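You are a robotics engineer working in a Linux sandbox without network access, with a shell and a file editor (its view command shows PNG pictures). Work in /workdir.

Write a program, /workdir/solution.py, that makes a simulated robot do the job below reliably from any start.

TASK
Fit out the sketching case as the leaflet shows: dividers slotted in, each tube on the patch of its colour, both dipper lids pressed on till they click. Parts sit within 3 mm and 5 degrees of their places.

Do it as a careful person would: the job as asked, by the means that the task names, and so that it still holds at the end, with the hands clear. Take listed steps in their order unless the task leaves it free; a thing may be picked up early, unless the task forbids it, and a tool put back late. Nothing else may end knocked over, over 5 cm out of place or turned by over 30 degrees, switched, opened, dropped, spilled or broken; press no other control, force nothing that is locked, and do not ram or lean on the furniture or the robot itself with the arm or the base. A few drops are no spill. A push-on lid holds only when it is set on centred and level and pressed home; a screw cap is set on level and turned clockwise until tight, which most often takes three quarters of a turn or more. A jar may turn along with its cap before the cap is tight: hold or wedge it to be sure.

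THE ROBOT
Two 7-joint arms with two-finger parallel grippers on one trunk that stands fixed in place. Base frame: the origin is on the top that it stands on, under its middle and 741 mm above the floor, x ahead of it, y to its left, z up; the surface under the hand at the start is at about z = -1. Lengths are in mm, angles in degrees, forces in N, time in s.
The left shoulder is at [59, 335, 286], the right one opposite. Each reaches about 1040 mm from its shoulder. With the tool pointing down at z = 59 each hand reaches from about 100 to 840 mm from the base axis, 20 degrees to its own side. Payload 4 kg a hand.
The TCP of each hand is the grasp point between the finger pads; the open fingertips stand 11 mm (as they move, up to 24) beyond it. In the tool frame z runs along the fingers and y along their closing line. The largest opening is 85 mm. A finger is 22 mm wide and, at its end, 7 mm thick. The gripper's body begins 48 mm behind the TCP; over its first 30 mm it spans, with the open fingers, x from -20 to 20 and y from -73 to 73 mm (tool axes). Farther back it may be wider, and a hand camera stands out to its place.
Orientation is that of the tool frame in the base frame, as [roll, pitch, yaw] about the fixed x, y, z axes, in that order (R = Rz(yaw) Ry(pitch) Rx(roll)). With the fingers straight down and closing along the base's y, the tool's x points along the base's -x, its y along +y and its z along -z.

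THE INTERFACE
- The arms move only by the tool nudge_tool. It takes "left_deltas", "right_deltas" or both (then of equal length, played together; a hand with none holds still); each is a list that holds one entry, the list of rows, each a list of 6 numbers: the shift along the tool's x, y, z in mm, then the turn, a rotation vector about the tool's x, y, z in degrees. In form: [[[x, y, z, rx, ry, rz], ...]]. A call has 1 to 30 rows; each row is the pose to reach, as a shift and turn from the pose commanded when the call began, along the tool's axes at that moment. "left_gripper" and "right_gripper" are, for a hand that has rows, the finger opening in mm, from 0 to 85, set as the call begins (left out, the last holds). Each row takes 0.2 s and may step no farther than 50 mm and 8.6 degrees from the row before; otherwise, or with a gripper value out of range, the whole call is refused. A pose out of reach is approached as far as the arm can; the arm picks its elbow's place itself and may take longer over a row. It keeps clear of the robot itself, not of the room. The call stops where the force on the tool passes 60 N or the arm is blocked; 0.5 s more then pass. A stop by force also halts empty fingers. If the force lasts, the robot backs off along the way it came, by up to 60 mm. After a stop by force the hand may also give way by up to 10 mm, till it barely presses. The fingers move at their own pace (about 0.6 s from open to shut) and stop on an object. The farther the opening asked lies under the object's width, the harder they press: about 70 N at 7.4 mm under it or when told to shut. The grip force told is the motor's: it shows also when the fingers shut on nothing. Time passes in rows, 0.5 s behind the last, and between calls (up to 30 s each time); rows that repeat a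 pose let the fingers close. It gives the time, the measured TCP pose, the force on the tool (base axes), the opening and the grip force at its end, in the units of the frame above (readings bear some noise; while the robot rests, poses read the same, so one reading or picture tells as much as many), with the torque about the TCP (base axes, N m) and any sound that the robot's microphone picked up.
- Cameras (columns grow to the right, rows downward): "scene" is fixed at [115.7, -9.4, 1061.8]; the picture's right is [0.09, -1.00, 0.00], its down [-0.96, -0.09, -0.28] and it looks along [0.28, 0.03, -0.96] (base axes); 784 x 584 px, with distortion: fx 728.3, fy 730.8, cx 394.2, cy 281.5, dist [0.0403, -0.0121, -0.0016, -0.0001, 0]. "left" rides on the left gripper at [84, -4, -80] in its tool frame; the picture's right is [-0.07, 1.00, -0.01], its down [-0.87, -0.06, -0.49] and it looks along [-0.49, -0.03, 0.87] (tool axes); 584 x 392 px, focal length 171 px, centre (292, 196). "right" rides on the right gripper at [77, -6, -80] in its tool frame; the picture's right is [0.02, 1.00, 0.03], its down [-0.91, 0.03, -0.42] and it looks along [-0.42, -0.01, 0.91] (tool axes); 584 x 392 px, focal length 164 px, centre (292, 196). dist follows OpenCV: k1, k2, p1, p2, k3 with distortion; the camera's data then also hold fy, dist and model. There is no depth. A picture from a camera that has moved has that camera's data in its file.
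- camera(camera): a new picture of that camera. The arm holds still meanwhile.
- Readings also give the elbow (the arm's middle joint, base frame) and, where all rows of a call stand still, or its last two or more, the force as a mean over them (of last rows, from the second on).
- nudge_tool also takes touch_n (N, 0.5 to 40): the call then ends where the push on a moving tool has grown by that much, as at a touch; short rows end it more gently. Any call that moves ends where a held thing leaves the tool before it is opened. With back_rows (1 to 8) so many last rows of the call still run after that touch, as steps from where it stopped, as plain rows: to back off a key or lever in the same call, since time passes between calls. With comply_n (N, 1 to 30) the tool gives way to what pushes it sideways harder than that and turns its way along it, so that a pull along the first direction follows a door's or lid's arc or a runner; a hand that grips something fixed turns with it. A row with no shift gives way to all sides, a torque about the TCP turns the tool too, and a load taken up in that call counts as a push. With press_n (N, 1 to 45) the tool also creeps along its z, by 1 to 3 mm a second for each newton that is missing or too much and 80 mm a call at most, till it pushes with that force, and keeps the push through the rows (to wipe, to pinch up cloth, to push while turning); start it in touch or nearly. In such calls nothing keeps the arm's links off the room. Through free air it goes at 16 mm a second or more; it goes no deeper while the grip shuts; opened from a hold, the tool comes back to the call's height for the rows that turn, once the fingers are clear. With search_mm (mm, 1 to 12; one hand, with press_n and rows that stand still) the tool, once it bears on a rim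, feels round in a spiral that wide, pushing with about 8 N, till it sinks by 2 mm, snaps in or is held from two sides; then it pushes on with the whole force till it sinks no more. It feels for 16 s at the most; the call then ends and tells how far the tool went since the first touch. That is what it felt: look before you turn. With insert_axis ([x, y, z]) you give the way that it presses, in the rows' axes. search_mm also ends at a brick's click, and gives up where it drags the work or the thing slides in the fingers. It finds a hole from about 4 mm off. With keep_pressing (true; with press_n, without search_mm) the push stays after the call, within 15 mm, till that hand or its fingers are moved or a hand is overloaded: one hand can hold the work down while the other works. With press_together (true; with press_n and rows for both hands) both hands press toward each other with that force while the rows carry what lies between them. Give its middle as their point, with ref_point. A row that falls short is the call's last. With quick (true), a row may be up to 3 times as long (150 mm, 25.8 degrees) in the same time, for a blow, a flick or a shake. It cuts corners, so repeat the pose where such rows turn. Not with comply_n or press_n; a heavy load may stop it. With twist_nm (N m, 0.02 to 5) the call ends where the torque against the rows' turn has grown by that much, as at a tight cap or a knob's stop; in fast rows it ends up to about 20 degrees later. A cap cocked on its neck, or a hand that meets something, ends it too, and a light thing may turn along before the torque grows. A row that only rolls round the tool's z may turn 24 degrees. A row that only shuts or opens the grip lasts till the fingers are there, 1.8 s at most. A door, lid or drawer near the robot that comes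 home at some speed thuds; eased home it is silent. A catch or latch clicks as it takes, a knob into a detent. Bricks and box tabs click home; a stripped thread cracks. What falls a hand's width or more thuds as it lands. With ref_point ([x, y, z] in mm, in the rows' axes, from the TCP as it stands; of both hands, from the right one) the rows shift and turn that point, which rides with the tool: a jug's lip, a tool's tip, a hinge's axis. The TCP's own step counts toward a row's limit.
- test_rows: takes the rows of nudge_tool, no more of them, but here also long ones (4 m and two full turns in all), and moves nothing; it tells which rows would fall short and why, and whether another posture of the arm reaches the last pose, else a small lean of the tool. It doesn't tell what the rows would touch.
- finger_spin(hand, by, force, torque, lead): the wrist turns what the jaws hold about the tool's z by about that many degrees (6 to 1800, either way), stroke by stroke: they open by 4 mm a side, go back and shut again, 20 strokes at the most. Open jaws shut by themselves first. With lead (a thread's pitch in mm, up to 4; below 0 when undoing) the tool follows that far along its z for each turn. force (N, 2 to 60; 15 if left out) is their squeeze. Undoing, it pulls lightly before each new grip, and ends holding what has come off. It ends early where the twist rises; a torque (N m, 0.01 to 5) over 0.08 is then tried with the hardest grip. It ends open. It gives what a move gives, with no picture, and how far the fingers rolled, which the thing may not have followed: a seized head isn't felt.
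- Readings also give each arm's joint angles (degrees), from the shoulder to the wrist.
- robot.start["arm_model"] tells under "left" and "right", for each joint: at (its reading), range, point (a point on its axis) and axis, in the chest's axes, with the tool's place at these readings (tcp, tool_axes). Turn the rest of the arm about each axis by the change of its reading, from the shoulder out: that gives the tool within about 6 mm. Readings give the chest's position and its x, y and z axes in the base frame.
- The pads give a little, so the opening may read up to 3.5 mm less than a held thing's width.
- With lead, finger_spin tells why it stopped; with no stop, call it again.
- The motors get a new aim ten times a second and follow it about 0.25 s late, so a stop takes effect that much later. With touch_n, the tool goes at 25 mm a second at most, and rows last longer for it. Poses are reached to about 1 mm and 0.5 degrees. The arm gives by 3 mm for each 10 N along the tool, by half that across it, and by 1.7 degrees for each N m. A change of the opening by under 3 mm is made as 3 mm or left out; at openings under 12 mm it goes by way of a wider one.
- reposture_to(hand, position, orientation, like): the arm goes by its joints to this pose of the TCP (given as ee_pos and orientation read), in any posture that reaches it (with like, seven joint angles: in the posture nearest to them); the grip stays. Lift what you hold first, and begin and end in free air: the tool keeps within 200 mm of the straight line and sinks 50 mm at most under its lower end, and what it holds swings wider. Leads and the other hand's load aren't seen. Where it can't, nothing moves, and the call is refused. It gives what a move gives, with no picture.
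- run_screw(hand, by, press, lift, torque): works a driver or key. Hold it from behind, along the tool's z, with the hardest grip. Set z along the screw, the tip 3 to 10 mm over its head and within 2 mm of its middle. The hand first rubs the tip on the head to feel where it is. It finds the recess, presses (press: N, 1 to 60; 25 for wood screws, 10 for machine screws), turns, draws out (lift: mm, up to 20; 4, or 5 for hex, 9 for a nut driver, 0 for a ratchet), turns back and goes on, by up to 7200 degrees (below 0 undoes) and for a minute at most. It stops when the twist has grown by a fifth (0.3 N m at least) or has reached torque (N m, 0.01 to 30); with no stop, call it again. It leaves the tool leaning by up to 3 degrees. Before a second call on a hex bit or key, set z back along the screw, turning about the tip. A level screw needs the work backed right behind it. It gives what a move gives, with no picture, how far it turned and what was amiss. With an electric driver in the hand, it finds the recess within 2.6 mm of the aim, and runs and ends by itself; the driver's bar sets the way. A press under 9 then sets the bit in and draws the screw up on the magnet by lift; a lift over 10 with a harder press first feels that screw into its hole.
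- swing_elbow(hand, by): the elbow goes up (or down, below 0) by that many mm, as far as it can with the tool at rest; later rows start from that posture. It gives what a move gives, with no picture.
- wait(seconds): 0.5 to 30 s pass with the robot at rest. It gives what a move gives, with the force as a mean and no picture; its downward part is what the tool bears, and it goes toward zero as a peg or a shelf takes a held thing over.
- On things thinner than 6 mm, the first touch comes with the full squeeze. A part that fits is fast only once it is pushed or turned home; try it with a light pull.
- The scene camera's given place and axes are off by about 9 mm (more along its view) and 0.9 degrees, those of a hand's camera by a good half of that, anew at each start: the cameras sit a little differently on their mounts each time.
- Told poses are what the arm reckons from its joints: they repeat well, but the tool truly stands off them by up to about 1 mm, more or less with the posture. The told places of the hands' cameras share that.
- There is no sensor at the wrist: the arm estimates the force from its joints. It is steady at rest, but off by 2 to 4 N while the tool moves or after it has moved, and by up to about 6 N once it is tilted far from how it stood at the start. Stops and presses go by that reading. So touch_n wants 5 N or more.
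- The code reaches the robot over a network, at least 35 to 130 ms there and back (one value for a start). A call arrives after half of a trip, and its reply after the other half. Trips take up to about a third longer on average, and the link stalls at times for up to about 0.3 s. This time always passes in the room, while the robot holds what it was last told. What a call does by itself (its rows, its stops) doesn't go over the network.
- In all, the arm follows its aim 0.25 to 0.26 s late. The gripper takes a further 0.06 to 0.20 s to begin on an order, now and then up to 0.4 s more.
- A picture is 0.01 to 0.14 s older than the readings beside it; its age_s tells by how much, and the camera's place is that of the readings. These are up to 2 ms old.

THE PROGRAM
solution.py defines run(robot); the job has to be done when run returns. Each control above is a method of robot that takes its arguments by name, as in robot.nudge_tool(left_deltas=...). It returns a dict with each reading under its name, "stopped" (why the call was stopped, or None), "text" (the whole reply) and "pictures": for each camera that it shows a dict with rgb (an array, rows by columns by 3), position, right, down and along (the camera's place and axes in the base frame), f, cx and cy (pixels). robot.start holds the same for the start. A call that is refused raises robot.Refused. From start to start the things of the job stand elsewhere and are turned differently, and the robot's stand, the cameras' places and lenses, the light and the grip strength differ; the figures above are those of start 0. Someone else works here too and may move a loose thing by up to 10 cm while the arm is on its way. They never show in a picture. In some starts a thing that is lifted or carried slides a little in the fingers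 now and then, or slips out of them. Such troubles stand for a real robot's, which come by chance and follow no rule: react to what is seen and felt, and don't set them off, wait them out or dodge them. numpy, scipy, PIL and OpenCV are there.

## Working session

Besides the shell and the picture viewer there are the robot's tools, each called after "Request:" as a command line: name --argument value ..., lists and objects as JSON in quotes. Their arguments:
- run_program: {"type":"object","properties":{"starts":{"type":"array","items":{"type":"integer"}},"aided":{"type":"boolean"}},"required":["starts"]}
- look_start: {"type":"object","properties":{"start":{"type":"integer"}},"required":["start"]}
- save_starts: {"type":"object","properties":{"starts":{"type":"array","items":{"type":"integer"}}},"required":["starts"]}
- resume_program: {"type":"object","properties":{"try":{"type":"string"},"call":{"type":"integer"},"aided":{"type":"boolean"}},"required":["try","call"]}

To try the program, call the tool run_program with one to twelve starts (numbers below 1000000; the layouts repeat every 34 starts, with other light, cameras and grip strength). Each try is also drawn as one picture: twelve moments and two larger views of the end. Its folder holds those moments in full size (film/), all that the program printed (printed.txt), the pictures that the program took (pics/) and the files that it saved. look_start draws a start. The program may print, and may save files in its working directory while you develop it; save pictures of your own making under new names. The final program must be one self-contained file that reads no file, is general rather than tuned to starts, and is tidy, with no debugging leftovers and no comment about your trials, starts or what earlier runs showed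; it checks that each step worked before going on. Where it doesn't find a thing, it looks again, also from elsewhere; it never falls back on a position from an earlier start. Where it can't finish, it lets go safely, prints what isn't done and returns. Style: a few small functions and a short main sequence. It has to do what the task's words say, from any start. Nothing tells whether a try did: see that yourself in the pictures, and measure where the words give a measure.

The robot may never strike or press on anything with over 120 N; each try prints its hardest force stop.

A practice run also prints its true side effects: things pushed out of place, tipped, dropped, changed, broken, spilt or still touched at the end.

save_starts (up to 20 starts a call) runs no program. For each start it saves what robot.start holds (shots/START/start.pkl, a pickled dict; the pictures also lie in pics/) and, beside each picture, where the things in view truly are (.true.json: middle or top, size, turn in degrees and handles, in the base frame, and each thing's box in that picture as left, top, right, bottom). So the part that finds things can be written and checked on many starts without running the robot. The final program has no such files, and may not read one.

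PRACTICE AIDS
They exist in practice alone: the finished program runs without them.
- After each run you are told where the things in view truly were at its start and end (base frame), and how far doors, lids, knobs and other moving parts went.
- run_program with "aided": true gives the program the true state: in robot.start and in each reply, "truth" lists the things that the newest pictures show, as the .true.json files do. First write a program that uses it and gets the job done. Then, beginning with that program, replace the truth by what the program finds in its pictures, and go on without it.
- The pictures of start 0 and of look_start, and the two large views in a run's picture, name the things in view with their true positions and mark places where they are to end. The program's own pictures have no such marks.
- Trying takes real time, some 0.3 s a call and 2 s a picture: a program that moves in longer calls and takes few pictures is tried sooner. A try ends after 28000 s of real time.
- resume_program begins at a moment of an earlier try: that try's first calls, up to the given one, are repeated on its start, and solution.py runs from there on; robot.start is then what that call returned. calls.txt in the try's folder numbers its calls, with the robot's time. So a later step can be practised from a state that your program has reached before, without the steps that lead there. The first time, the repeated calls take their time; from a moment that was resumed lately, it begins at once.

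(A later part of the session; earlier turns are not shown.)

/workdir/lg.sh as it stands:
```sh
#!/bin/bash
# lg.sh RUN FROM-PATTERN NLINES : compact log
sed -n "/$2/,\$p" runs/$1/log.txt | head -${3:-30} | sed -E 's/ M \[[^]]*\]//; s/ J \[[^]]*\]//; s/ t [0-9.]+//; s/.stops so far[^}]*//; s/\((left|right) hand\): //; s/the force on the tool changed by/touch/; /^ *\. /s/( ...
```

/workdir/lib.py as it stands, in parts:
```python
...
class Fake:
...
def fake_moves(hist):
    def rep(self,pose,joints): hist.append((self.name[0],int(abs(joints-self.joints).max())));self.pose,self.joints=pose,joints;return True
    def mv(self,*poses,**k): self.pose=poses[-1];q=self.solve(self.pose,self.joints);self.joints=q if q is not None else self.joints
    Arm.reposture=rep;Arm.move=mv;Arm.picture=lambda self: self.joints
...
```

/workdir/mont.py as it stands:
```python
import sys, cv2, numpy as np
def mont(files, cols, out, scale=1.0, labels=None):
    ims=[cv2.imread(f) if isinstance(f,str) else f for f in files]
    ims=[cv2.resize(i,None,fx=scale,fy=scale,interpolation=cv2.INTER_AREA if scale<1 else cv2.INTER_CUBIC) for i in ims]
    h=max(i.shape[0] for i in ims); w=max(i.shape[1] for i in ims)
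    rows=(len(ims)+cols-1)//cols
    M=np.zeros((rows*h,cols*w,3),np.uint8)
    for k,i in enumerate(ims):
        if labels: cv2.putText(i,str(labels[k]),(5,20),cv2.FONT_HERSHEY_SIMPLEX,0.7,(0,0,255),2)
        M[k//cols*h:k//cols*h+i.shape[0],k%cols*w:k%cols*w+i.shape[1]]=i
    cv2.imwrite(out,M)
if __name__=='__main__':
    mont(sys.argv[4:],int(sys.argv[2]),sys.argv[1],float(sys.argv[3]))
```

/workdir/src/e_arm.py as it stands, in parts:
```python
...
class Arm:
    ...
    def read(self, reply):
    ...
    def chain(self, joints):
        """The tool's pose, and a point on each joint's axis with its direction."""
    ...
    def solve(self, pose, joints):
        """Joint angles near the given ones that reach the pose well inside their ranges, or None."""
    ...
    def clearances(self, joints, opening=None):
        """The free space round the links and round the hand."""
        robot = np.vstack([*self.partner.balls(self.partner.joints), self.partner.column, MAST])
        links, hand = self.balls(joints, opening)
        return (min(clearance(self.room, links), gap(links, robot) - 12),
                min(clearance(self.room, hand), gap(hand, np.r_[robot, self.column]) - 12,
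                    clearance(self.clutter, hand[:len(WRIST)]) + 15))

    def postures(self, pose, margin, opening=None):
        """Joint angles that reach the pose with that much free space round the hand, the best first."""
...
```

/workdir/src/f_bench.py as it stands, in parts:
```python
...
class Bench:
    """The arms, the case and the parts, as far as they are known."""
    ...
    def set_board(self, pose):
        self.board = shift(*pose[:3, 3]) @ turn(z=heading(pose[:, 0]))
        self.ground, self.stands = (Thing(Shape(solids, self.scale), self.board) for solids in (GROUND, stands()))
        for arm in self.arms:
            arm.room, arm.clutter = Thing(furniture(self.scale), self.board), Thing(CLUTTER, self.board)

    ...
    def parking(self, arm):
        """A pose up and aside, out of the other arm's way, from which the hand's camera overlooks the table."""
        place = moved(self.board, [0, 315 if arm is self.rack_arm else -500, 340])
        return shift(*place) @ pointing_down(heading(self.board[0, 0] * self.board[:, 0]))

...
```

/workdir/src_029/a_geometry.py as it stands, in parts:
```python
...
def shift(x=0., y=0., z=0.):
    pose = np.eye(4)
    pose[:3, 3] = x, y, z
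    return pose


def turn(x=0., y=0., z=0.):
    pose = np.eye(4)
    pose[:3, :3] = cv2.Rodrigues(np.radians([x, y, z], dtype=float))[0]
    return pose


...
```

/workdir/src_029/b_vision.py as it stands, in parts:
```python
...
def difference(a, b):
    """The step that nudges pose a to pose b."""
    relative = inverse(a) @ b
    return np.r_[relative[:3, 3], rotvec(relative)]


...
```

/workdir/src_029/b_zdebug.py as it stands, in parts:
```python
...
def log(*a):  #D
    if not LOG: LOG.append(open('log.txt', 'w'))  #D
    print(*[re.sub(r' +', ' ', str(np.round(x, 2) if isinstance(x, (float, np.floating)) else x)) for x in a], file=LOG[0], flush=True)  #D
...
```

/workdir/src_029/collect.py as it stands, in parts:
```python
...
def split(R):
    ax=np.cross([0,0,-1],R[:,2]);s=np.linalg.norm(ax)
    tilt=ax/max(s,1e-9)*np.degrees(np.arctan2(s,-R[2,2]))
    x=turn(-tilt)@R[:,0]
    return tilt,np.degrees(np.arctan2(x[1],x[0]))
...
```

```bash
cd /workdir && cat > t72.py <<'E'
from lib import *
hist=[];fake_moves(hist);b=Bench(Fake(6));l,r=b.arms
b.scale=1.0384;b.set_board(shift(456.8,-21.87,9.7)@turn(z=-6.24))
l.joints=np.array([15,15,15,81,-4,84,6.]);r.joints=np.array([39,72,-32,27,36,104,-165.])
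for a in b.arms: a.pose=a.chain(a.joints)[0]
print(l.clearances(l.joints),r.clearances(r.joints),difference(l.pose,b.parking(l)))
j=l.solve(b.parking(l),l.joints);print(j,l.clearances(j),list(l.postures(b.parking(l),15)))
E
python3 t72.py; ./lg.sh 033_start112 "==== lid" 1500 150 | grep -v "^ \. \|^case\|^hold\|^amount\|^plan" | head -90
```

```text
(np.float64(54.20886679660947), np.float64(22.080366537918678)) (np.float64(22.313132136360068), np.float64(22.080366537918678)) [ 8.12  6.42  2.06  0.09 -0.51  0.14]
[15.64 16.51 14.98 79.36 -4.23 84.67  5.38] (np.float64(60.031112732799215), np.float64(12.213719248418059)) []
==== lid call 580 cpu 215.27 MB 322
seen lid [ -71.6 -188.5 0. ] yaw 0.0 tilt [0.2 0. ] support 0.53 moved [ 0.19 0.47 0.04 -0.02 0.15 0. ] [0.53 0.54] last 0.57 3
gripped lid 0.33 26.0
sway 9 [-0.26 0.1 -1.55 0.08 0.04 0.24]
down lid [ 0.21 0.08 1.56 -0.07 0.04 -0.24] short 1.55
SEAT lid [ 0.21 -0.82 1.33 0.04 -0.04 -0. ] support 0.4 [0.4 0.38]
SEAT lid [-0.13 -0.87 0.13 -0. -0.05 -0. ] support 0.35 [0.35 0.35]
TROUBLE lid it is not in its seat
==== retry call 627 cpu 229.49 MB 322
changes [126.]
examined [-21.5 111. 33. ] [633, 635, 637, 639] lid [-25.1 102.4 29.7] yaw -73.3 tilt [ 3.3 -1.4] support 0.61 None
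SEAT lid [ 0.05 -0.83 0.1 0.03 0.03 0. ] support 0.35 [0.35 0.44]
SEAT lid [ 0.89 0.36 0.34 0. -0.06 -0. ] support 0.39 [0.39 0.38]
SEAT lid [ 1.42 1.55 0.36 -0.03 0.04 -0. ] support 0.38 [0.38 0.42]
SEAT lid [ 1.95 2.57 0.32 -0.07 0.01 0. ] support 0.4 [0.4 0.4]
SEAT lid [ 2.31 2.88 0.16 -0.07 -0.09 -0. ] support 0.37 [0.37 0.36]
SEAT lid [ 2.78 3.32 0.05 -0.03 -0.07 0. ] support 0.35 [0.35 0.39]
TROUBLE lid it does not sit as it should
==== retry call 756 cpu 278.96 MB 322
seen lid [-20.8 107.3 29.4] yaw 0.0 tilt [4. 0.4] support 0.30 moved [ 0.45 0.63 -0.42 4.05 0.24 0.04] [0.08 0.3 ] last 0.51 3
TROUBLE lid it is no longer there
==== retry call 766 cpu 283.39 MB 322
changes [20. 6.]
examined [-24.6 102.59 29.87] [772, 774, 776, 778] lid [-20.9 107. 30. ] yaw 92.2 tilt [ 2.2 -1.3] support 0.44 None
examined [-245. 171. 20.] [782, 787, 791, 793] lid [-243.4 180.6 44.6] yaw 18.7 tilt [55.9 12.6] support 0.02 None
examined [-21.5 43.5 7. ] [799, 801, 803, 805] lid [-25.1 49.4 24.9] yaw 76.7 tilt [-0.7 -5.2] support 0.26 None
 not lid [-309.9 -26.3 -13.4] yaw -4.9 tilt [-19.7 15.3] support 0.14
 not lid [-271.3 -340.3 -16.4] yaw 0.3 tilt [-6.8 9.5] support 0.13
 not lid [-143.9 282.5 1.9] yaw 0.2 tilt [-12.9 15.4] support 0.10
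SEAT lid [ 3.41 2.56 -0.48 0.12 -0.01 -0. ] support 0.3 [0.3 0.25]
TROUBLE lid it is not in its seat
==== retry call 846 cpu 325.1 MB 322
changes [5.]
examined [-23.99 103.33 29.78] [852, 854, 856, 858] lid [-20.7 107.2 29.6] yaw 69.6 tilt [ 2.3 -1.8] support 0.37 None
examined [-245. 160.5 20. ] [861, 865, 867] lid [-235.1 157.1 36.3] yaw -67.2 tilt [ 35.7 -85.1] support 0.00 None
examined [-276.5 165. 33. ] [873, 877, 879] lid [-272.9 182.9 47.7] yaw 4.5 tilt [43.4 18.7] support 0.03 None
 not lid [-305. -14.9 -9.9] yaw -1.9 tilt [ 5.9 -8. ] support 0.18
 not lid [-331.1 -29.5 5.8] yaw -3.7 tilt [33.3 -9.6] support 0.17
 not lid [-268.6 -322.3 -8.1] yaw -0.8 tilt [21.8 -2.5] support 0.13
seen lid [-20.8 106.9 30. ] yaw 69.4 tilt [ 2.3 -0.2] support 0.41 moved [-0.26 -0.08 0.44 1.55 0.62 -0.24] [0. 0.41] last 0.4 3
felt lid -0.59
gripped lid 0.33 25.8
sway 9 [-0.2 -0.71 -0.39 -0.06 -0.19 0.07]
down lid [ 0.26 -0.7 0.4 0.06 -0.19 -0.07] short 0.39
SEAT lid [ 0.65 -0.82 0.3 0.39 -0.16 -0. ] support 0.57 [0.57 0.58]
SEAT lid [ 0.06 -0.36 -0.03 0.37 0.05 0. ] support 0.59 [0.59 0.6 ]
SEAT lid [ 0.17 -0.17 0.12 0.31 -0.12 0. ] support 0.62 [0.62 0.6 ]
SEAT lid [-0.08 0.48 -0.06 0.09 -0.07 -0. ] support 0.54 [0.54 0.54]
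SEAT lid [-0.42 0.5 0.01 0.06 0.15 0. ] support 0.53 [0.53 0.54]
SEAT lid [-0.8 0.81 0.11 0.08 0.02 0. ] support 0.55 [0.55 0.55]
TROUBLE lid it does not sit as it should
==== retry call 1056 cpu 373.48 MB 322
SEAT lid [-1.21 1.08 -0.13 0.05 -0.04 0. ] support 0.42 [0.42 0.43]
SEAT lid [-0.6 2.4 0.04 -0.16 0.01 -0. ] support 0.41 [0.41 0.44]
SEAT lid [-0.3 3. 0.1 -0.04 -0.03 -0. ] support 0.43 [0.43 0.44]
SEAT lid [ 0.22 2.5 0.14 0.03 -0.06 0. ] support 0.35 [0.35 0.37]
SEAT lid [ 0.69 2.86 -0.18 -0.05 0.01 -0. ] support 0.41 [0.41 0.4 ]
SEAT lid [ 1.3 2.77 -0.04 -0.08 0. -0. ] support 0.39 [0.39 0.41]
TROUBLE lid it does not sit as it should
==== retry call 1176 cpu 409.4 MB 322
seen lid [-21.3 107.8 29.6] yaw -0.0 tilt [ 3.3 -0.2] support 0.38 moved [ 0.45 0.86 -0.01 3.39 -0.37 0.09] [0.09 0.38] last 0.51 3
felt lid -1.22
gripped lid 0.33 21.2
sway 9 [-0.37 0.55 -0.18 0.13 0.02 0.22]
down lid [ 0.36 0.5 0.19 -0.12 0.02 -0.22] short 0.19
SEAT lid [-0.78 -0.71 0.18 0.43 -0.15 0. ] support 0.63 [0.63 0.63]
SEAT lid [-0.78 -0.41 0.13 0.27 -0.09 0. ] support 0.6 [0.6 0.59]
SEAT lid [-0.47 0.23 -0.17 0.15 0.07 0. ] support 0.54 [0.54 0.57]
SEAT lid [-0.78 0.72 0.09 -0.02 -0.12 -0. ] support 0.52 [0.52 0.5 ]
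SEAT lid [-0.21 1.02 -0.15 0.04 0.06 0. ] support 0.53 [0.53 0.54]
SEAT lid [ 0.01 1.03 -0.04 0.03 0.07 0. ] support 0.5 [0.5 0.5]
TROUBLE lid it does not sit as it should
==== retry call 1315 cpu 419.08 MB 322
SEAT lid [-0.5 1.54 0.18 0. 0.01 0. ] support 0.39 [0.39 0.4 ]
SEAT lid [ 0.36 2.24 0.41 -0.03 -0.07 -0. ] support 0.4 [0.4 0.41]
SEAT lid [ 0.94 2.72 0.15 -0.05 0.03 -0. ] support 0.42 [0.42 0.41]
SEAT lid [ 1.24 3.06 0.26 -0.04 0.03 0. ] support 0.41 [0.41 0.45]
SEAT lid [ 1.68 2.79 0. -0. -0.03 0. ] support 0.39 [0.39 0.42]
SEAT lid [ 2.23 2.88 0.23 -0.06 0.04 -0. ] support 0.42 [0.42 0.44]
TROUBLE lid it does not sit as it should
==== retry call 1435 cpu 455.72 MB 322
```

```bash
cd /workdir && ./lg.sh 033_start112 "==== lid" 75 150 | tail -52 | grep -v "picture\|^case" | cut -c1-125; grep -c snap runs/033_start112/log.txt; grep "heard" runs/033_start112/log.txt | awk '{print $2, $NF, $(NF-1), $(NF-2)}' | tr '\n' ';'; grep "SEAT dipper" runs/033_start112/log.txt
```

```text
 . 599 r [-25.4 102.8 76.8] az 74.9 [-0.4 0.3] F [-1.7 3.5 0.5] w 41.6 24.7  
hold [-0.11 -0.58 -0.47 0.11 0.5 -0. ] 0.33 slid [ 1.15 -0.43 -4.23 0.05 3.84 -0. ] 0.4 w 0.33 24.7
 . 601 r [-24.6 101.8 61.4] az 74.9 [-0.8 0.4] F [-1.2 3.6 1.1] w 41.6 24.4  
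hold [-0.65 -0.25 -0.12 0.04 0.04 -0. ] 0.39 slid [-3.1 0.19 -3.16 -0.04 -9.59 0. ] 0.46 w 0.33 24.4
 . 603 r [-25.6 94.7 61.2] az 75.4 [ 8.5 -2.1] F [-1.7 3.2 -0.2] w 41.6 24.5  
 . 604 r [-24.8 103.0 52.0] az 75.4 [-0.6 0.4] F [-1.7 3.2 1. ] w 41.6 25.2  
 . 605 r [-24.2 101.4 51.3] az 74.9 [-0.8 0.5] F [-2.3 3.5 3.2] w 41.6 25.2  
sway 9 [-0.26 0.1 -1.55 0.08 0.04 0.24]
down lid [ 0.21 0.08 1.56 -0.07 0.04 -0.24] short 1.55
 . 606 r [-24.2 101.3 50.1] az 74.9 [-1.3 0.6] F [-2.3 2.6 0.6] w 57.8 0.0  
 . 607 r [-24.4 101.2 85.3] az 74.9 [-1.3 0.6] F [-1.8 3.5 -0.2] w 57.8 0.0  
 . 609 r [-98.0 81.6 95.2] az 74.9 [-0.0 -0.1] F [-1.5 2.5 0.8] w 57.8 0.1  
 . 611 r [27.9 47.1 95.0] az 74.9 [-0.1 0.0] F [-1.5 3.3 -0.5] w 57.8 0.1  
SEAT lid [ 0.21 -0.82 1.33 0.04 -0.04 -0. ] support 0.4 [0.4 0.38]
 . 613 r [27.5 47.2 95.2] az 74.9 [-0.1 -0.0] F [-1.6 3.3 -0.4] w 0.0 41.3  
 . 614 r [-24.1 101.5 100.7] az 90.0 [-0. -0.] F [-2.1 2.2 0.1] w 0.0 41.3  
 . 615 r [-24.1 101.5 65.3] az 90.4 [-0. 0.1] F [-1. 3.4 0.6] w 0.0 40.7  
 . 616 r [-23.9 102.4 61.7] az 89.9 [0. 0.1] F [-2.5 2.1 1.8] w 0.0 46.1 stopped in row 5 touch  
 . 617 r [-23.8 102.4 61.4] az 89.9 [ 0.2 -0. ] F [-2.6 2.3 7. ] w 0.0 46.2  
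 . 618 r [-24.0 102.3 61.2] az 89.9 [ 0.4 -0.3] F [-2. 2.9 12.7] w 0.0 45.8  
 . 619 r [-24.3 102.2 60.1] az 89.9 [ 0.5 -0.3] F [-2.4 2.8 16.9] w 0.0 45.8  {'heard': 'snap'}
 . 620 r [-24.2 102.0 61.4] az 89.9 [0. 0.1] F [-2. 2.3 1. ] w 0.0 41.1  
 . 621 r [-24.2 102.6 85.6] az 89.9 [ 0.1 -0. ] F [-2.9 2.4 0.4] w 0.0 40.8  
 . 623 r [-89.5 62.9 96.5] az 89.9 [ 0.2 -0. ] F [-1.7 2.8 -0.1] w 0.0 40.9  
 . 625 r [40.2 62.3 95.1] az 89.9 [0. 0.2] F [-2.4 1.4 -0.5] w 0.0 41.3  
SEAT lid [-0.13 -0.87 0.13 -0. -0.05 -0. ] support 0.35 [0.35 0.35]
TROUBLE lid it is not in its seat
 . 627 r [40.3 62.3 95.2] az 89.9 [0. 0.1] F [-2.3 1.5 -0.1] w 5.9 0.0  
==== retry call 627 cpu 229.49 MB 322
 . 628 r [ -0.4 -499.9 340.0] az -0.0 [-0.1 -0.1] F [-1.1 2.7 0.8] w 5.9 0.1  
changes [126.]
 . 631 l [ 0.3 315.2 340.0] az -0.2 [ 0.2 -0.1] F [ 0.1 1.4 -0.9] w 85.1 0.1  
 . 632 l [-75.1 104.3 132.0] az -97.1 [0.0 0.1 ] F [0.5 1.7 0.6] w 85.1 0.1  
 . 634 l [-65.9 224.1 132.7] az -97.1 [-0.0 0.1] F [-0.2 -0.3 -0.2] w 85.1 0.0  
1
619 'snap'} {'heard': 28];SEAT dipper [-0.06 -0.01 0.95 0.16 0.06 0. ] support 0.55 [0.55 0.54]
SEAT dipper [-0.41 0.45 0.48 0.26 0.29 0. ] support 0.74 [0.74 0.7 ]
```

```bash
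cd /workdir && cat > t73.py <<'E'
import glob,re,sys,numpy as np
for f in sorted(sum((glob.glob(f'runs/{g}/log.txt') for g in sys.argv[1:]),[])):
    s=open(f).read();out=[]
    for blk in s.split('====')[1:]:
        if 'SEAT lid' not in blk or blk.startswith(' review'): continue
        parts=blk.split('SEAT lid');o='S' if 'snap' in parts[0] else ''
        for p in parts[1:-1]:
            L=[(float(m[1].split()[2]),'snap' in m[0],m[0].split()[2]) for m in re.finditer(r' \. \d+ [lr] t .*? F \[(.*?)\].*',p)]
            k=next((i for i,x in enumerate(L) if x[1]),None)
            o+=' %s%.0f%s'%(L[0][2],max(x[0] for x in (L if k is None else L[:k+1])),'!' if k is None else '')
        out.append(o)
    print(f[5:-8].replace('_start','/'),'|'.join(out),end=' ;  ')
E
python3 t73.py '02[89]*' '03*' | fold -w 220
```

```text
028/101  ;  028/68  r13| l1 ;  028/75  r27| r20 r8! ;  028/84  r29| r23 r8! ;  028/85  r24 r7!| l29 l7! ;  028/86  r23| l23 ;  028/87  ;  028/90  r16| r20 r6! ;  028/93  r34 r4!| r33 ;  028/95  r16| l8 ;  028/97  r35| l3
2 l5! ;  028/98  r32| r23 ;  029/100  l21| l30 l5! ;  029/70  r30| l29 l4! ;  029/71  r32| r34 ;  029/73  r33 r4!| r32 ;  029/77  r10 r8!| l2 ;  029/78  r30| r35 ;  029/82  r30| r25 ;  029/83  r29 r3!| r29 ;  029/88  r15
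 r7!| r19 ;  029/89  ;  029/91  r28| r30 ;  029/99  r17| l27 ;  030/49  r29| r29 ;  030/55  r31 r4!| r17 r5! ;  030/69  r23 r4!| r22 r5! ;  030/72  ;  030/74  r17| r20 ;  030/76  l17 l5!| l16 ;  030/79  r22| l17 ;  030/8
0  r22 r4!| r13 r4! ;  030/81  r34 r5!| r28 ;  030/92  r21 r4!| r21 ;  030/94  ;  030/96  r28| r35 ;  033/105  r35 r8!| r31 ;  033/108  ;  033/112  r17| r43! r49! r48! r48! r49!|| l46! l46! l46! l46! l46!| r49! r49! r50!
 r49! r48!| l45! l45! l45! l45! l46!| r53! r49! r54! r49! r50! ;  033/116  r11| r24 ;  033/121  r36| r31 ;  033/123  r10| r6 r5! ;  033/134  l17| l22 ;  033/209  r21 r6!| r19 ;  033/276  l34| r38 ;  033/38  l10| r18 ;  0
33/72  l30| r35 ;  033/94  r17 r3!| r9 ;  
```

```bash
cd /workdir && cat src/f_bench.py && cat src/i_job.py
```

```text
# ---------------------------------------------------------------- the bench

CLUTTER = Shape([(None, box([-900, 900], [-900, 900], [-100, 42]))])
OPEN_VIEWS = [(160, -60, 90), (190, -200, 90), (190, -330, 90), (60, -330, 90), (60, -200, 90), (-70, -200, 90),
              (-70, -330, 90), (-190, -310, 90), (-200, -180, 90), (-190, -50, 90)]  # x, y, the camera's side
RACK_VIEWS = [(-190, 50, 90), (160, 70, 90), (30, 210, 90), (70, 200, -90), (30, 310, -90), (-130, 280, -90), (-110, 170, -90)]
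SEEN_WELL, SURE = .3, .55  # supports


def furniture(scale):
    """What the arms keep out of, round the middle of the board: the wall at its nearest, the leaflet, the cabinet."""
    return Shape([(None, box([-2000, 2000], [max(410, 385 * scale + 28.5), 900], [-900, 2000])),
                  (None, np.r_[box([195, 440], [-265, 265], [TABLE]), box([328, 410], [-265, 265], [262])]),
                  (None, box([120, 900], [-1200, -475], [-900, 170]))])


def spot_case(view):
    """A score and a rough pose for the case, from its coloured patches in one picture."""
    patches, plans, found = Shape(PATCHES[:4]), Plans([view], shift(450, 0, 12), (400, 400)), []
    for yaw in (*range(-24, 25, 3), *range(156, 205, 3)):
        score = correlate(plans.at(0, PAINTS[:4])[2:], templates(patches, PAINTS[:4], turn(z=yaw))[2:])
        peak = np.unravel_index(score.argmax(), score.shape)
        found.append((score[peak], plans.frame @ shift(*plans.points[peak]) @ turn(z=yaw)))
    return max(found, key=lambda entry: entry[0])


def balance_colours(views, case, scale):
    """Set a camera's white balance by the white patch."""
    white = moved(case.pose, scale * box(np.linspace(15, 85, 8), [-95, -100, -105], [0]))
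    seen = np.median([view.shows(white[None])[0] for view in views], (0, 1))
    views[0].lens.balance *= np.float32([185, 180, 170] / seen)


class Bench:
    """The arms, the case and the parts, as far as they are known."""

    def __init__(self, robot):
        self.arms = left, right = Arm(robot, 'left'), Arm(robot, 'right')
        left.partner, right.partner = right, left
        score, pose = max((spot_case(arm.view_from(robot.start)) for arm in self.arms), key=lambda entry: entry[0])
        log('spot', score, pose[:3, 3], heading(pose[:, 0]))  #D
        self.scale, self.case = 1., Thing(None, pose)
        self.set_board(pose)
        self.rack_arm, self.open_arm = (left, right) if pose[0, 0] > 0 else (right, left)
        self.seats, self.loose, self.lost, self.failed_grasps, self.overviews = [], [], {}, [], []

    def set_board(self, pose):
        self.board = shift(*pose[:3, 3]) @ turn(z=heading(pose[:, 0]))
        self.ground, self.stands = (Thing(Shape(solids, self.scale), self.board) for solids in (GROUND, stands()))
        for arm in self.arms:
            arm.room, arm.clutter = Thing(furniture(self.scale), self.board), Thing(CLUTTER, self.board)

    def rise(self, arm):
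        """Lift a hand straight up, clear of all that lies on the table."""
        lift = self.board[2, 3] + 85 - arm.pose[2, 3]
        if lift > 3:
            arm.move(shift(z=lift / 4) @ arm.pose, shift(z=lift) @ arm.pose, speed=100)

    def parking(self, arm):
        """A pose up and aside, out of the other arm's way, from which the hand's camera overlooks the table."""
        place = moved(self.board, [0, 315 if arm is self.rack_arm else -500, 340])
        return shift(*place) @ pointing_down(heading(self.board[0, 0] * self.board[:, 0]))

    def park(self, arm):
        if norm(difference(arm.pose, self.parking(arm))) > 10:
            arm.travel(self.parking(arm))

    def park_both(self):
        lower, upper = sorted(self.arms, key=lambda arm: arm.pose[2, 3])
        with contextlib.suppress(Trouble):  # the other arm may have to make way first
            self.park(lower)
        self.park(upper)
        self.park(lower)

    def calibrate(self, arm):
        """Look at the empty case from all sides, to learn its place and size and how the camera sits."""
        target = moved(self.case.pose, [35, 15, 0])
        azimuth, views = heading(target - arm.shoulder), []
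        for distance, side, lean in ((260, 130, 10), (170, 90, 25), (170, 20, -10), (200, -60, 25), (170, -100, 0),
                                     (190, -150, 20)):
            views += arm.look(target, distance, azimuth - arm.side * side, lean)
        case, scale = calibrate(PATCHES[:4], self.scale, self.case.pose, views, (20, 14, 10, 6, 4),
                                [30, 30, 15, .01, .01, 5, 4, 4, 6, .5, .5, .5, .002])
        case, scale = calibrate(PATCHES[:4], scale, case.pose, views, (4, 3, 2),
                                [30, 30, 15, .1, .1, 5, 8, 8, 12, 1, 1, 1, .1])
        balance_colours(views, case, scale)
        self.case, self.scale = calibrate(empty_case(), scale, case.pose, views, (3, 2, 2, 1.5, 1.5),
                                          [30, 30, 15, .1, .1, 5, 8, 8, 12, 1, 1, 1, .1])
        log('cal', arm.name, len(views), self.case.position, rotvec(self.case.pose), '%.4f' % self.scale, difference(np.eye(4), arm.lens.mount), arm.lens.balance)  #D
        return views

    def overview(self):
        """Keep pictures of the whole table from both parked hands, to tell later where a part has gone."""
        self.park_both()
        self.overviews.append([arm.picture() for arm in self.arms])

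    def take_stock(self):
        """Learn where the case and all the parts are."""
        views = []
        for arm in (self.open_arm, self.rack_arm):
            self.park_both()
            views += self.calibrate(arm)
            self.set_board(self.case.pose)
            views += self.survey(arm)
        self.seats, plans = leaflet(self.scale), Plans(views, self.board, (320, 450))
        for kind in sorted(dict.fromkeys(seat.kind for seat in self.seats), key=lambda k: k.name in ('white tube', 'dipper')):
            self.search(kind, plans)

    def survey(self, arm, turned=0):
        self.park(arm.partner)
        return [view for x, y, azimuth in (RACK_VIEWS if arm is self.rack_arm else OPEN_VIEWS)
                for view in arm.look(moved(self.board, [x, y, 0]), 195, heading(self.board[:, 0]) + azimuth + turned)]

    def placed(self):
        return [Thing(seat.kind, self.case.pose @ seat.found) for seat in self.seats if seat.found is not None]

    def around(self, point, reach=100, but=None):
        """The known things near a point."""
        return [thing for thing in (self.case, self.stands, *self.loose, *self.placed())
                if thing is not but and thing.distance(point[None])[0] < reach]

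    def over_case(self, point):
        return (abs(moved(inverse(self.case.pose), point)[:2]) < self.case.shape.corners.max(0)[:2]).all()

    def ground_under(self, point):
        return Thing(self.ground.shape, shift(z=-BOARD * self.scale) @ self.board) if self.over_case(point) else self.ground

    def arms_for(self, point):
        """The arms, the one on the point's side first."""
        return (self.rack_arm, self.open_arm)[::1 if moved(inverse(self.board), point)[1] > 40 else -1]

    def missing(self, kind):
        return (sum(seat.kind is kind and seat.found is None for seat in self.seats)
                - sum(part.shape is kind for part in self.loose))

    def note(self, part, fallen=False):
        """Count on where a loose part has just been seen."""
        part.fallen, part.last_seen = fallen, max(0, len(self.overviews) - 1)
        self.loose.append(part)

    def lose(self, part):
        """Count no more on where a loose part lay."""
        self.loose.remove(part)
        self.lost[part.shape] = part

    def doubt(self, part):
        """Have a part looked for anew; if it seemed to have fallen there, as before."""
        (self.loose.remove if part.fallen else self.lose)(part)

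    def search(self, kind, plans, needed=SEEN_WELL):
        """Add the missing parts of a kind that lie about in the plans to the known ones."""
        def vacant(pose):
            point = pose[:3, 3]
            if kind.family in ('divider', 'brush') and self.stands.distance(point[None]) > 100:
                return False  # they stand upright only there; elsewhere the board's edge may look like one
            return not (self.over_case(point) or self.around(point, 6) or self.open_arm.room.distance(point[None]) < -5)
        poses, found = itertools.islice(sightings(kind, plans, stances(kind, self.scale)), 40), []
        for pose in itertools.islice(filter(vacant, poses), 2 * self.missing(kind) + 1):
            views = nearest_views(plans.views, pose[:3, 3])
            if len(views) > 1:
                found.append(identify(kind, pose, views, self.around(pose[:3, 3]), self.ground))
        for part in sorted(found, key=lambda thing: -thing.support):
            if part.support > needed and self.missing(kind) and vacant(part.pose):
                self.note(part)
            log('found' if part in self.loose else '  not', told(part, self.board))  #D

    def examine(self, kind, pose):
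        """Look at a place from all round, for a part that may lie there anyhow."""
        point, views = pose[:3, 3], []
        for arm in self.arms_for(point):
            if len(views) < 3:
                self.park(arm.partner)
                arm.grip(85)
                views += [view for spot in box([-55, 55], [-60, 60], [0])[[0, 1, 3, 2]]
                          for view in arm.look(point + spot, 180, heading(point - arm.shoulder) - 60 * arm.side)]
        if not views:
            return Thing(kind, pose)
        others = self.around(point, 100 + kind.half[0])
        part = best_of(identify(kind, start @ turn(y=flip), views, others, self.ground_under(point))
                       for start in tumbled(kind, pose, views, others) for flip in (0, 180))
        log('examined', moved(inverse(self.board), point), [v.number for v in views], told(part, self.board), true_miss(part))  #D
        return part

    def track_down(self, old):
        """The best sight of a lost part, at its old place or where the table changed while it left that."""
        kind, overviews, part = old.shape, self.overviews[old.last_seen:], Thing(old.shape, None)
        steps = [Changes(*pair, self.board, (380, 450)) for pair in zip(overviews, overviews[1:])]
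        step = max(steps, key=lambda step: step.amount(old))
        log('changes', np.array([step.amount(old) for step in steps]).round())  #D
        poses = itertools.islice(sightings(kind, step, fallen_stances(kind)), 3)
        poses = sorted(poses, key=lambda pose: norm((pose - old.pose)[:2, 3]) < 10)
        for pose in [old.pose, *poses] if old.set_aside or step.amount(old) < 40 else [*poses, old.pose]:
            seen = self.examine(kind, pose)
            log('amount', step.amount(seen))  #D
            if seen.support > SURE:
                return seen
            if norm(seen.position - old.position) < 20 or step.amount(seen) > 50:
                part = best_of([part, seen])
        return part

    def look_for(self, kind, thoroughly):
        """Find a missing part: where the table has changed, then all over it from new sides."""
        part = self.track_down(self.lost[kind]) if kind in self.lost else Thing(kind, None)
        if part.support < (SURE if thoroughly else .43):
            turned = 50 * len(self.overviews) % 150 - 50
            views = [view for arm in self.arms for view in self.survey(arm, turned)]
            self.search(kind, Plans(views, self.board, (350, 450)), max(part.support * (not thoroughly), SEEN_WELL))
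        if part.support > SEEN_WELL and self.missing(kind):
            self.note(part, fallen=True)

    def follow_case(self, views, others=()):
        """See where the case stands now."""
        def case_near(pose, reaches):
            return fit(self.case.shape, pose, views, [5, 5, 1, .05, .05, 2], reaches, [*self.placed(), *others])
        case = case_near(self.case.pose, (6, 4, 2, 1.5))
        log('case', difference(self.case.pose, case.pose), 'support', case.support)  #D
        if case.support < .4:
            spotted = nudged(self.case.pose, difference(self.case.pose, spot_case(views[0])[1]) * [1, 1, 0, 0, 0, 1])
            starts = [pose @ shift(*step) for pose in (self.case.pose, spotted) for step in box([-12, 0, 12], [-12, 0, 12], [0])]
            elsewhere = best_of(case_near(start, (12, 8, 5, 3, 2, 1.5)) for start in starts)
            log('case elsewhere', difference(self.case.pose, elsewhere.pose), 'support', elsewhere.support)  #D
            case = elsewhere if elsewhere.support > 1.3 * case.support else case
        if case.support < .2:
            raise Trouble('the case is not where it was')
        self.case = case


# ---------------------------------------------------------------- checking and correcting

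SEEN_IN_SEAT = {'long divider': .42, 'lid': .35}  # more support than the empty seat would give
SLIDE_SHARES = {'tube': (1.1, .78), 'sponge': 1.6}  # of the way to go: a tube rolls on sideways, a sponge springs back


def locate(bench, seat, views):
    """The part that shows in or near a seat, or None."""
    pose = bench.case.pose @ seat.pose
    others = [thing for thing in bench.around(pose[:3, 3]) if thing.shape is not seat.kind or norm(thing.position - pose[:3, 3]) > 15]
    part = identify(seat.kind, pose, views, others)
    log('SEAT', seat.kind.name, difference(pose, part.pose) * seat.kind.fixable, 'support', part.support, STATE['both'])  #D
    true_seat(bench, seat)  #D
    return part if part.support > SEEN_IN_SEAT.get(seat.kind.name, .25) else None


def misfit(bench, seat, part):
    """How far a part is from its place, as a share of the 3 mm and 5 degrees that are allowed."""
    misses = [difference(bench.case.pose @ seat.pose, part.pose @ symmetry) for symmetry in seat.kind.symmetries]
    miss = min(misses, key=norm) * seat.kind.fixable
    miss[2] -= np.clip(miss[2], -1, 1.5)  # within what the pictures can tell of heights
    miss[3] -= np.clip(miss[3], -2 * seat.kind.heel, 2 * seat.kind.heel)
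    return max(norm(miss[:3]) / 3, norm(miss[3:]) / 5)


def touch_top(bench, arm, part, goal):
    """Set the fingertips on a part that lies in the case, on a spot from where it can be slid to the goal."""
    kind = part.shape
    level = shift(*(part.position - goal[:3, 3])) @ about(goal[:3, 3], rotvec(part.pose @ inverse(goal)) * UP) @ goal
    tools = [level @ kind.pressing @ turn(z=spin) for spin in range(0, 360, 90 if kind.round else 180)]
    tools = [shift(*(goal - level)[:2, 3] * share) @ tool for share in (0, .3, .6, 1) for tool in tools]
    tool = min(tools, key=lambda pose: effort(arm.pose, pose) + 99 * (finger_room([bench.case], pose, kind.straddle) < .7))
    arm.grip(kind.straddle)
    arm.travel(shift(z=40) @ tool)
    arm.feel(shift(z=4) @ tool, touch_n=5)
    if not arm.stopped:
        arm.feel(shift(z=min(0, goal[2, 3] - level[2, 3]) - 3) @ tool, speed=10, touch_n=5)


def slide_home(bench, arm, seat, part):
    """Bear lightly on a part and slide it to its place."""
    goal = bench.case.pose @ seat.pose
    touch_top(bench, arm, part, goal)
    spin = rotvec(goal @ inverse(part.pose)) * UP * (not seat.kind.round)
    way = (goal - part.pose)[:2, 3] @ goal[:2, :2] * SLIDE_SHARES.get(seat.kind.family, 1)
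    end = shift(*goal[:2, :2] @ way) @ about(part.position, spin) @ arm.pose
    force = 12 if seat.kind.family == 'divider' else 5
    arm.bear(force)
    for share in (1, .5):
        arm.feel(nudged(arm.pose, share * difference(arm.pose, shift(z=arm.pose[2, 3] - end[2, 3]) @ end)), speed=5)
    arm.bear(-force)
    bench.rise(arm)


def press_lid(bench, arm, lid):
    """Press a lid ever harder until it clicks."""
    touch_top(bench, arm, lid, lid.pose)
    start, pushed = arm.force[2], 0
    while not arm.clicked and arm.force[2] - start < 42 and pushed < 70:
        arm.bear(7)
        pushed += 7
    arm.bear(-pushed)
    bench.rise(arm)


def settle(bench, arm, seat):
    """Look at the part in its seat, press it on if it is a lid, and slide it until it is well within its limits."""
    seat.found = None
    for allowed in (.5, .55, .65, .7, .75, .8):
        views = [arm.picture()] + side_views(arm, moved(bench.case.pose, seat.pose[:3, 3]), arm.pose)
        bench.follow_case(views, [Thing(seat.kind, bench.case.pose @ seat.pose)])
        part = locate(bench, seat, views)
        if part is None:
            raise Trouble('it is not in its seat')
        off, seat.needs_click = misfit(bench, seat, part), seat.needs_click and not arm.clicked
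        if off > (2 if seat.needs_click else 5):
            break
        if seat.needs_click:
            press_lid(bench, arm, part)
        elif off > allowed:
            slide_home(bench, arm, seat, part)
        else:
            seat.found = inverse(bench.case.pose) @ part.pose
            return
    bench.note(part, fallen=True)
    raise Trouble('it does not sit as it should')


def revisit(bench, seat):
    """Go over a seat that has its part in it already, and see that it sits right."""
    part = Thing(seat.kind, bench.case.pose @ seat.pose)
    arm = bench.open_arm if bench.open_arm.is_near(part.position) else bench.rack_arm
    bench.note(part)
    bench.lose(part)
    bench.park(arm.partner)
    arm.grip(60)
    azimuth = heading(part.position - arm.shoulder) - 60 * arm.side
    arm.travel(shift(*part.position[:2], bench.board[2, 3] + 85) @ pointing_down(azimuth))
    arm.clicked = False
    settle(bench, arm, seat)


def doubtful_seats(bench):
    """Look the whole case over, for parts that are no longer as they were left."""
    arm, doubtful = bench.open_arm, []
    bench.overview()
    arm.grip(85)
    views = [view for spot in moved(bench.case.pose, box([-70, 50], [-110, 0, 110], [0]))
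             for view in arm.look(spot, 175, heading(-bench.case.pose[:, 0]))]
    bench.follow_case(views)
    filled = [seat for seat in bench.seats if seat.found is not None and seat.kind.family != 'divider']
    for seat in filled:
        if not any(other.base is seat for other in filled):
            part = locate(bench, seat, nearest_views(views, moved(bench.case.pose, seat.pose[:3, 3]), 4) or views)
            doubtful += [seat] * (part is None or bool(misfit(bench, seat, part) > .8))
    return doubtful


# ---------------------------------------------------------------- the job

MOST_ATTEMPTS = 8


def recover(bench):
    """After a trouble: hands clear, and nothing in them."""
    for arm in 2 * sorted(bench.arms, key=lambda arm: bool(arm.held)):
        with contextlib.suppress(Trouble):
            if not arm.held and arm.squeeze > 1.5:
                arm.grip(arm.opening + 2 * LET_GO)
            if not arm.held and norm((arm.pose - arm.partner.pose)[:3, 3]) < 100:
                arm.move(arm.pose @ shift(z=-70), speed=60)
            bench.rise(arm)
            if arm.held:
                check_hold(bench, arm, arm.picture())
                bench.park(arm.partner)
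                put_aside(bench, arm)


def attempt(step, bench, seat):
    """Try a step for a seat; after a trouble, tell of it and get ready to go on."""
    try:
        step(bench, seat)
    except Trouble as trouble:
        log('TROUBLE', seat.kind.name, trouble); STATE['trouble'] = trouble = str(trouble)[:50]  #D
        print = lambda *a: None  #D
        print(f'{seat.kind.name}: {trouble}')
        recover(bench)
        dump(bench, 'retry')  #D
    except Exception as e: import traceback; log(traceback.format_exc()); __import__('builtins').print('CRASH', repr(e)[:80]); recover(bench)  #D


def put_in(bench, seat):
    """Take a part for a seat, turn it over if need be, set it in and check it."""
    arm = pick(bench, seat)
    lean = min(tilt(seat.pose @ symmetry @ inverse(arm.held.pose)) for symmetry in seat.kind.symmetries)
    if lean > (60 if seat.kind.round else 32) and seat.kind.family not in ('tube', 'brush'):
        arm = hand_over(bench, arm, seat)
    arm.clicked = False
    place(bench, arm, seat)
    seat.needs_click &= not arm.clicked
    if arm.is_near(moved(bench.case.pose, seat.pose[:3, 3])):
        settle(bench, arm, seat)
    else:
        revisit(bench, seat)


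def fill(bench, seat):
    """One attempt at a seat. A part that lies nearly right in it is by turns pushed home and taken out again."""
    seat.attempts += 1
    bench.overview()
    if bench.missing(seat.kind):
        bench.look_for(seat.kind, thoroughly=seat.attempts > 3)
        if seat.needs_click and not any(bench.over_case(part.position) for part in bench.loose):
            revisit(bench, seat.base)
    inside = [part for part in bench.loose if part.shape is seat.kind and misfit(bench, seat, part) < 5]
    if inside and (seat.attempts % 2 == 0 or seat.base and not seat.needs_click):
        bench.lose(inside[0])
        revisit(bench, seat)
    else:
        put_in(bench, seat)


def next_seat(bench):
    """The first seat of the leaflet that is empty and worth another attempt, or None."""
    return next((seat for seat in bench.seats if seat.found is None and seat.attempts < MOST_ATTEMPTS
                 and (seat.base is None or seat.base.found is not None)), None)


def fill_seats(bench):
    while seat := next_seat(bench):
        if not seat.attempts: dump(bench, seat.kind.name)  #D
        STATE['trouble'] = ''  #D
        attempt(fill, bench, seat)
        if 'nowhere' in STATE['trouble']: seat.attempts += 3  #D
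        if seat.found is None and seat.attempts >= MOST_ATTEMPTS: raise Trouble('given up')  #D


def run(robot):
    bench = Bench(robot)
    try:
        bench.take_stock()
        fill_seats(bench)
        dump(bench, 'review')  #D
        for seat in doubtful_seats(bench):
            attempt(revisit, bench, seat)
        fill_seats(bench)
        bench.park_both()
        dump(bench, 'end')  #D
    except Trouble as trouble:
        print(f'Cannot go on: {trouble}')
        recover(bench)
    undone = [seat.kind.name for seat in bench.seats or leaflet(1) if seat.found is None]
    print('Not done: ' + ', '.join(undone) if undone else 'The case is fitted out.')
```

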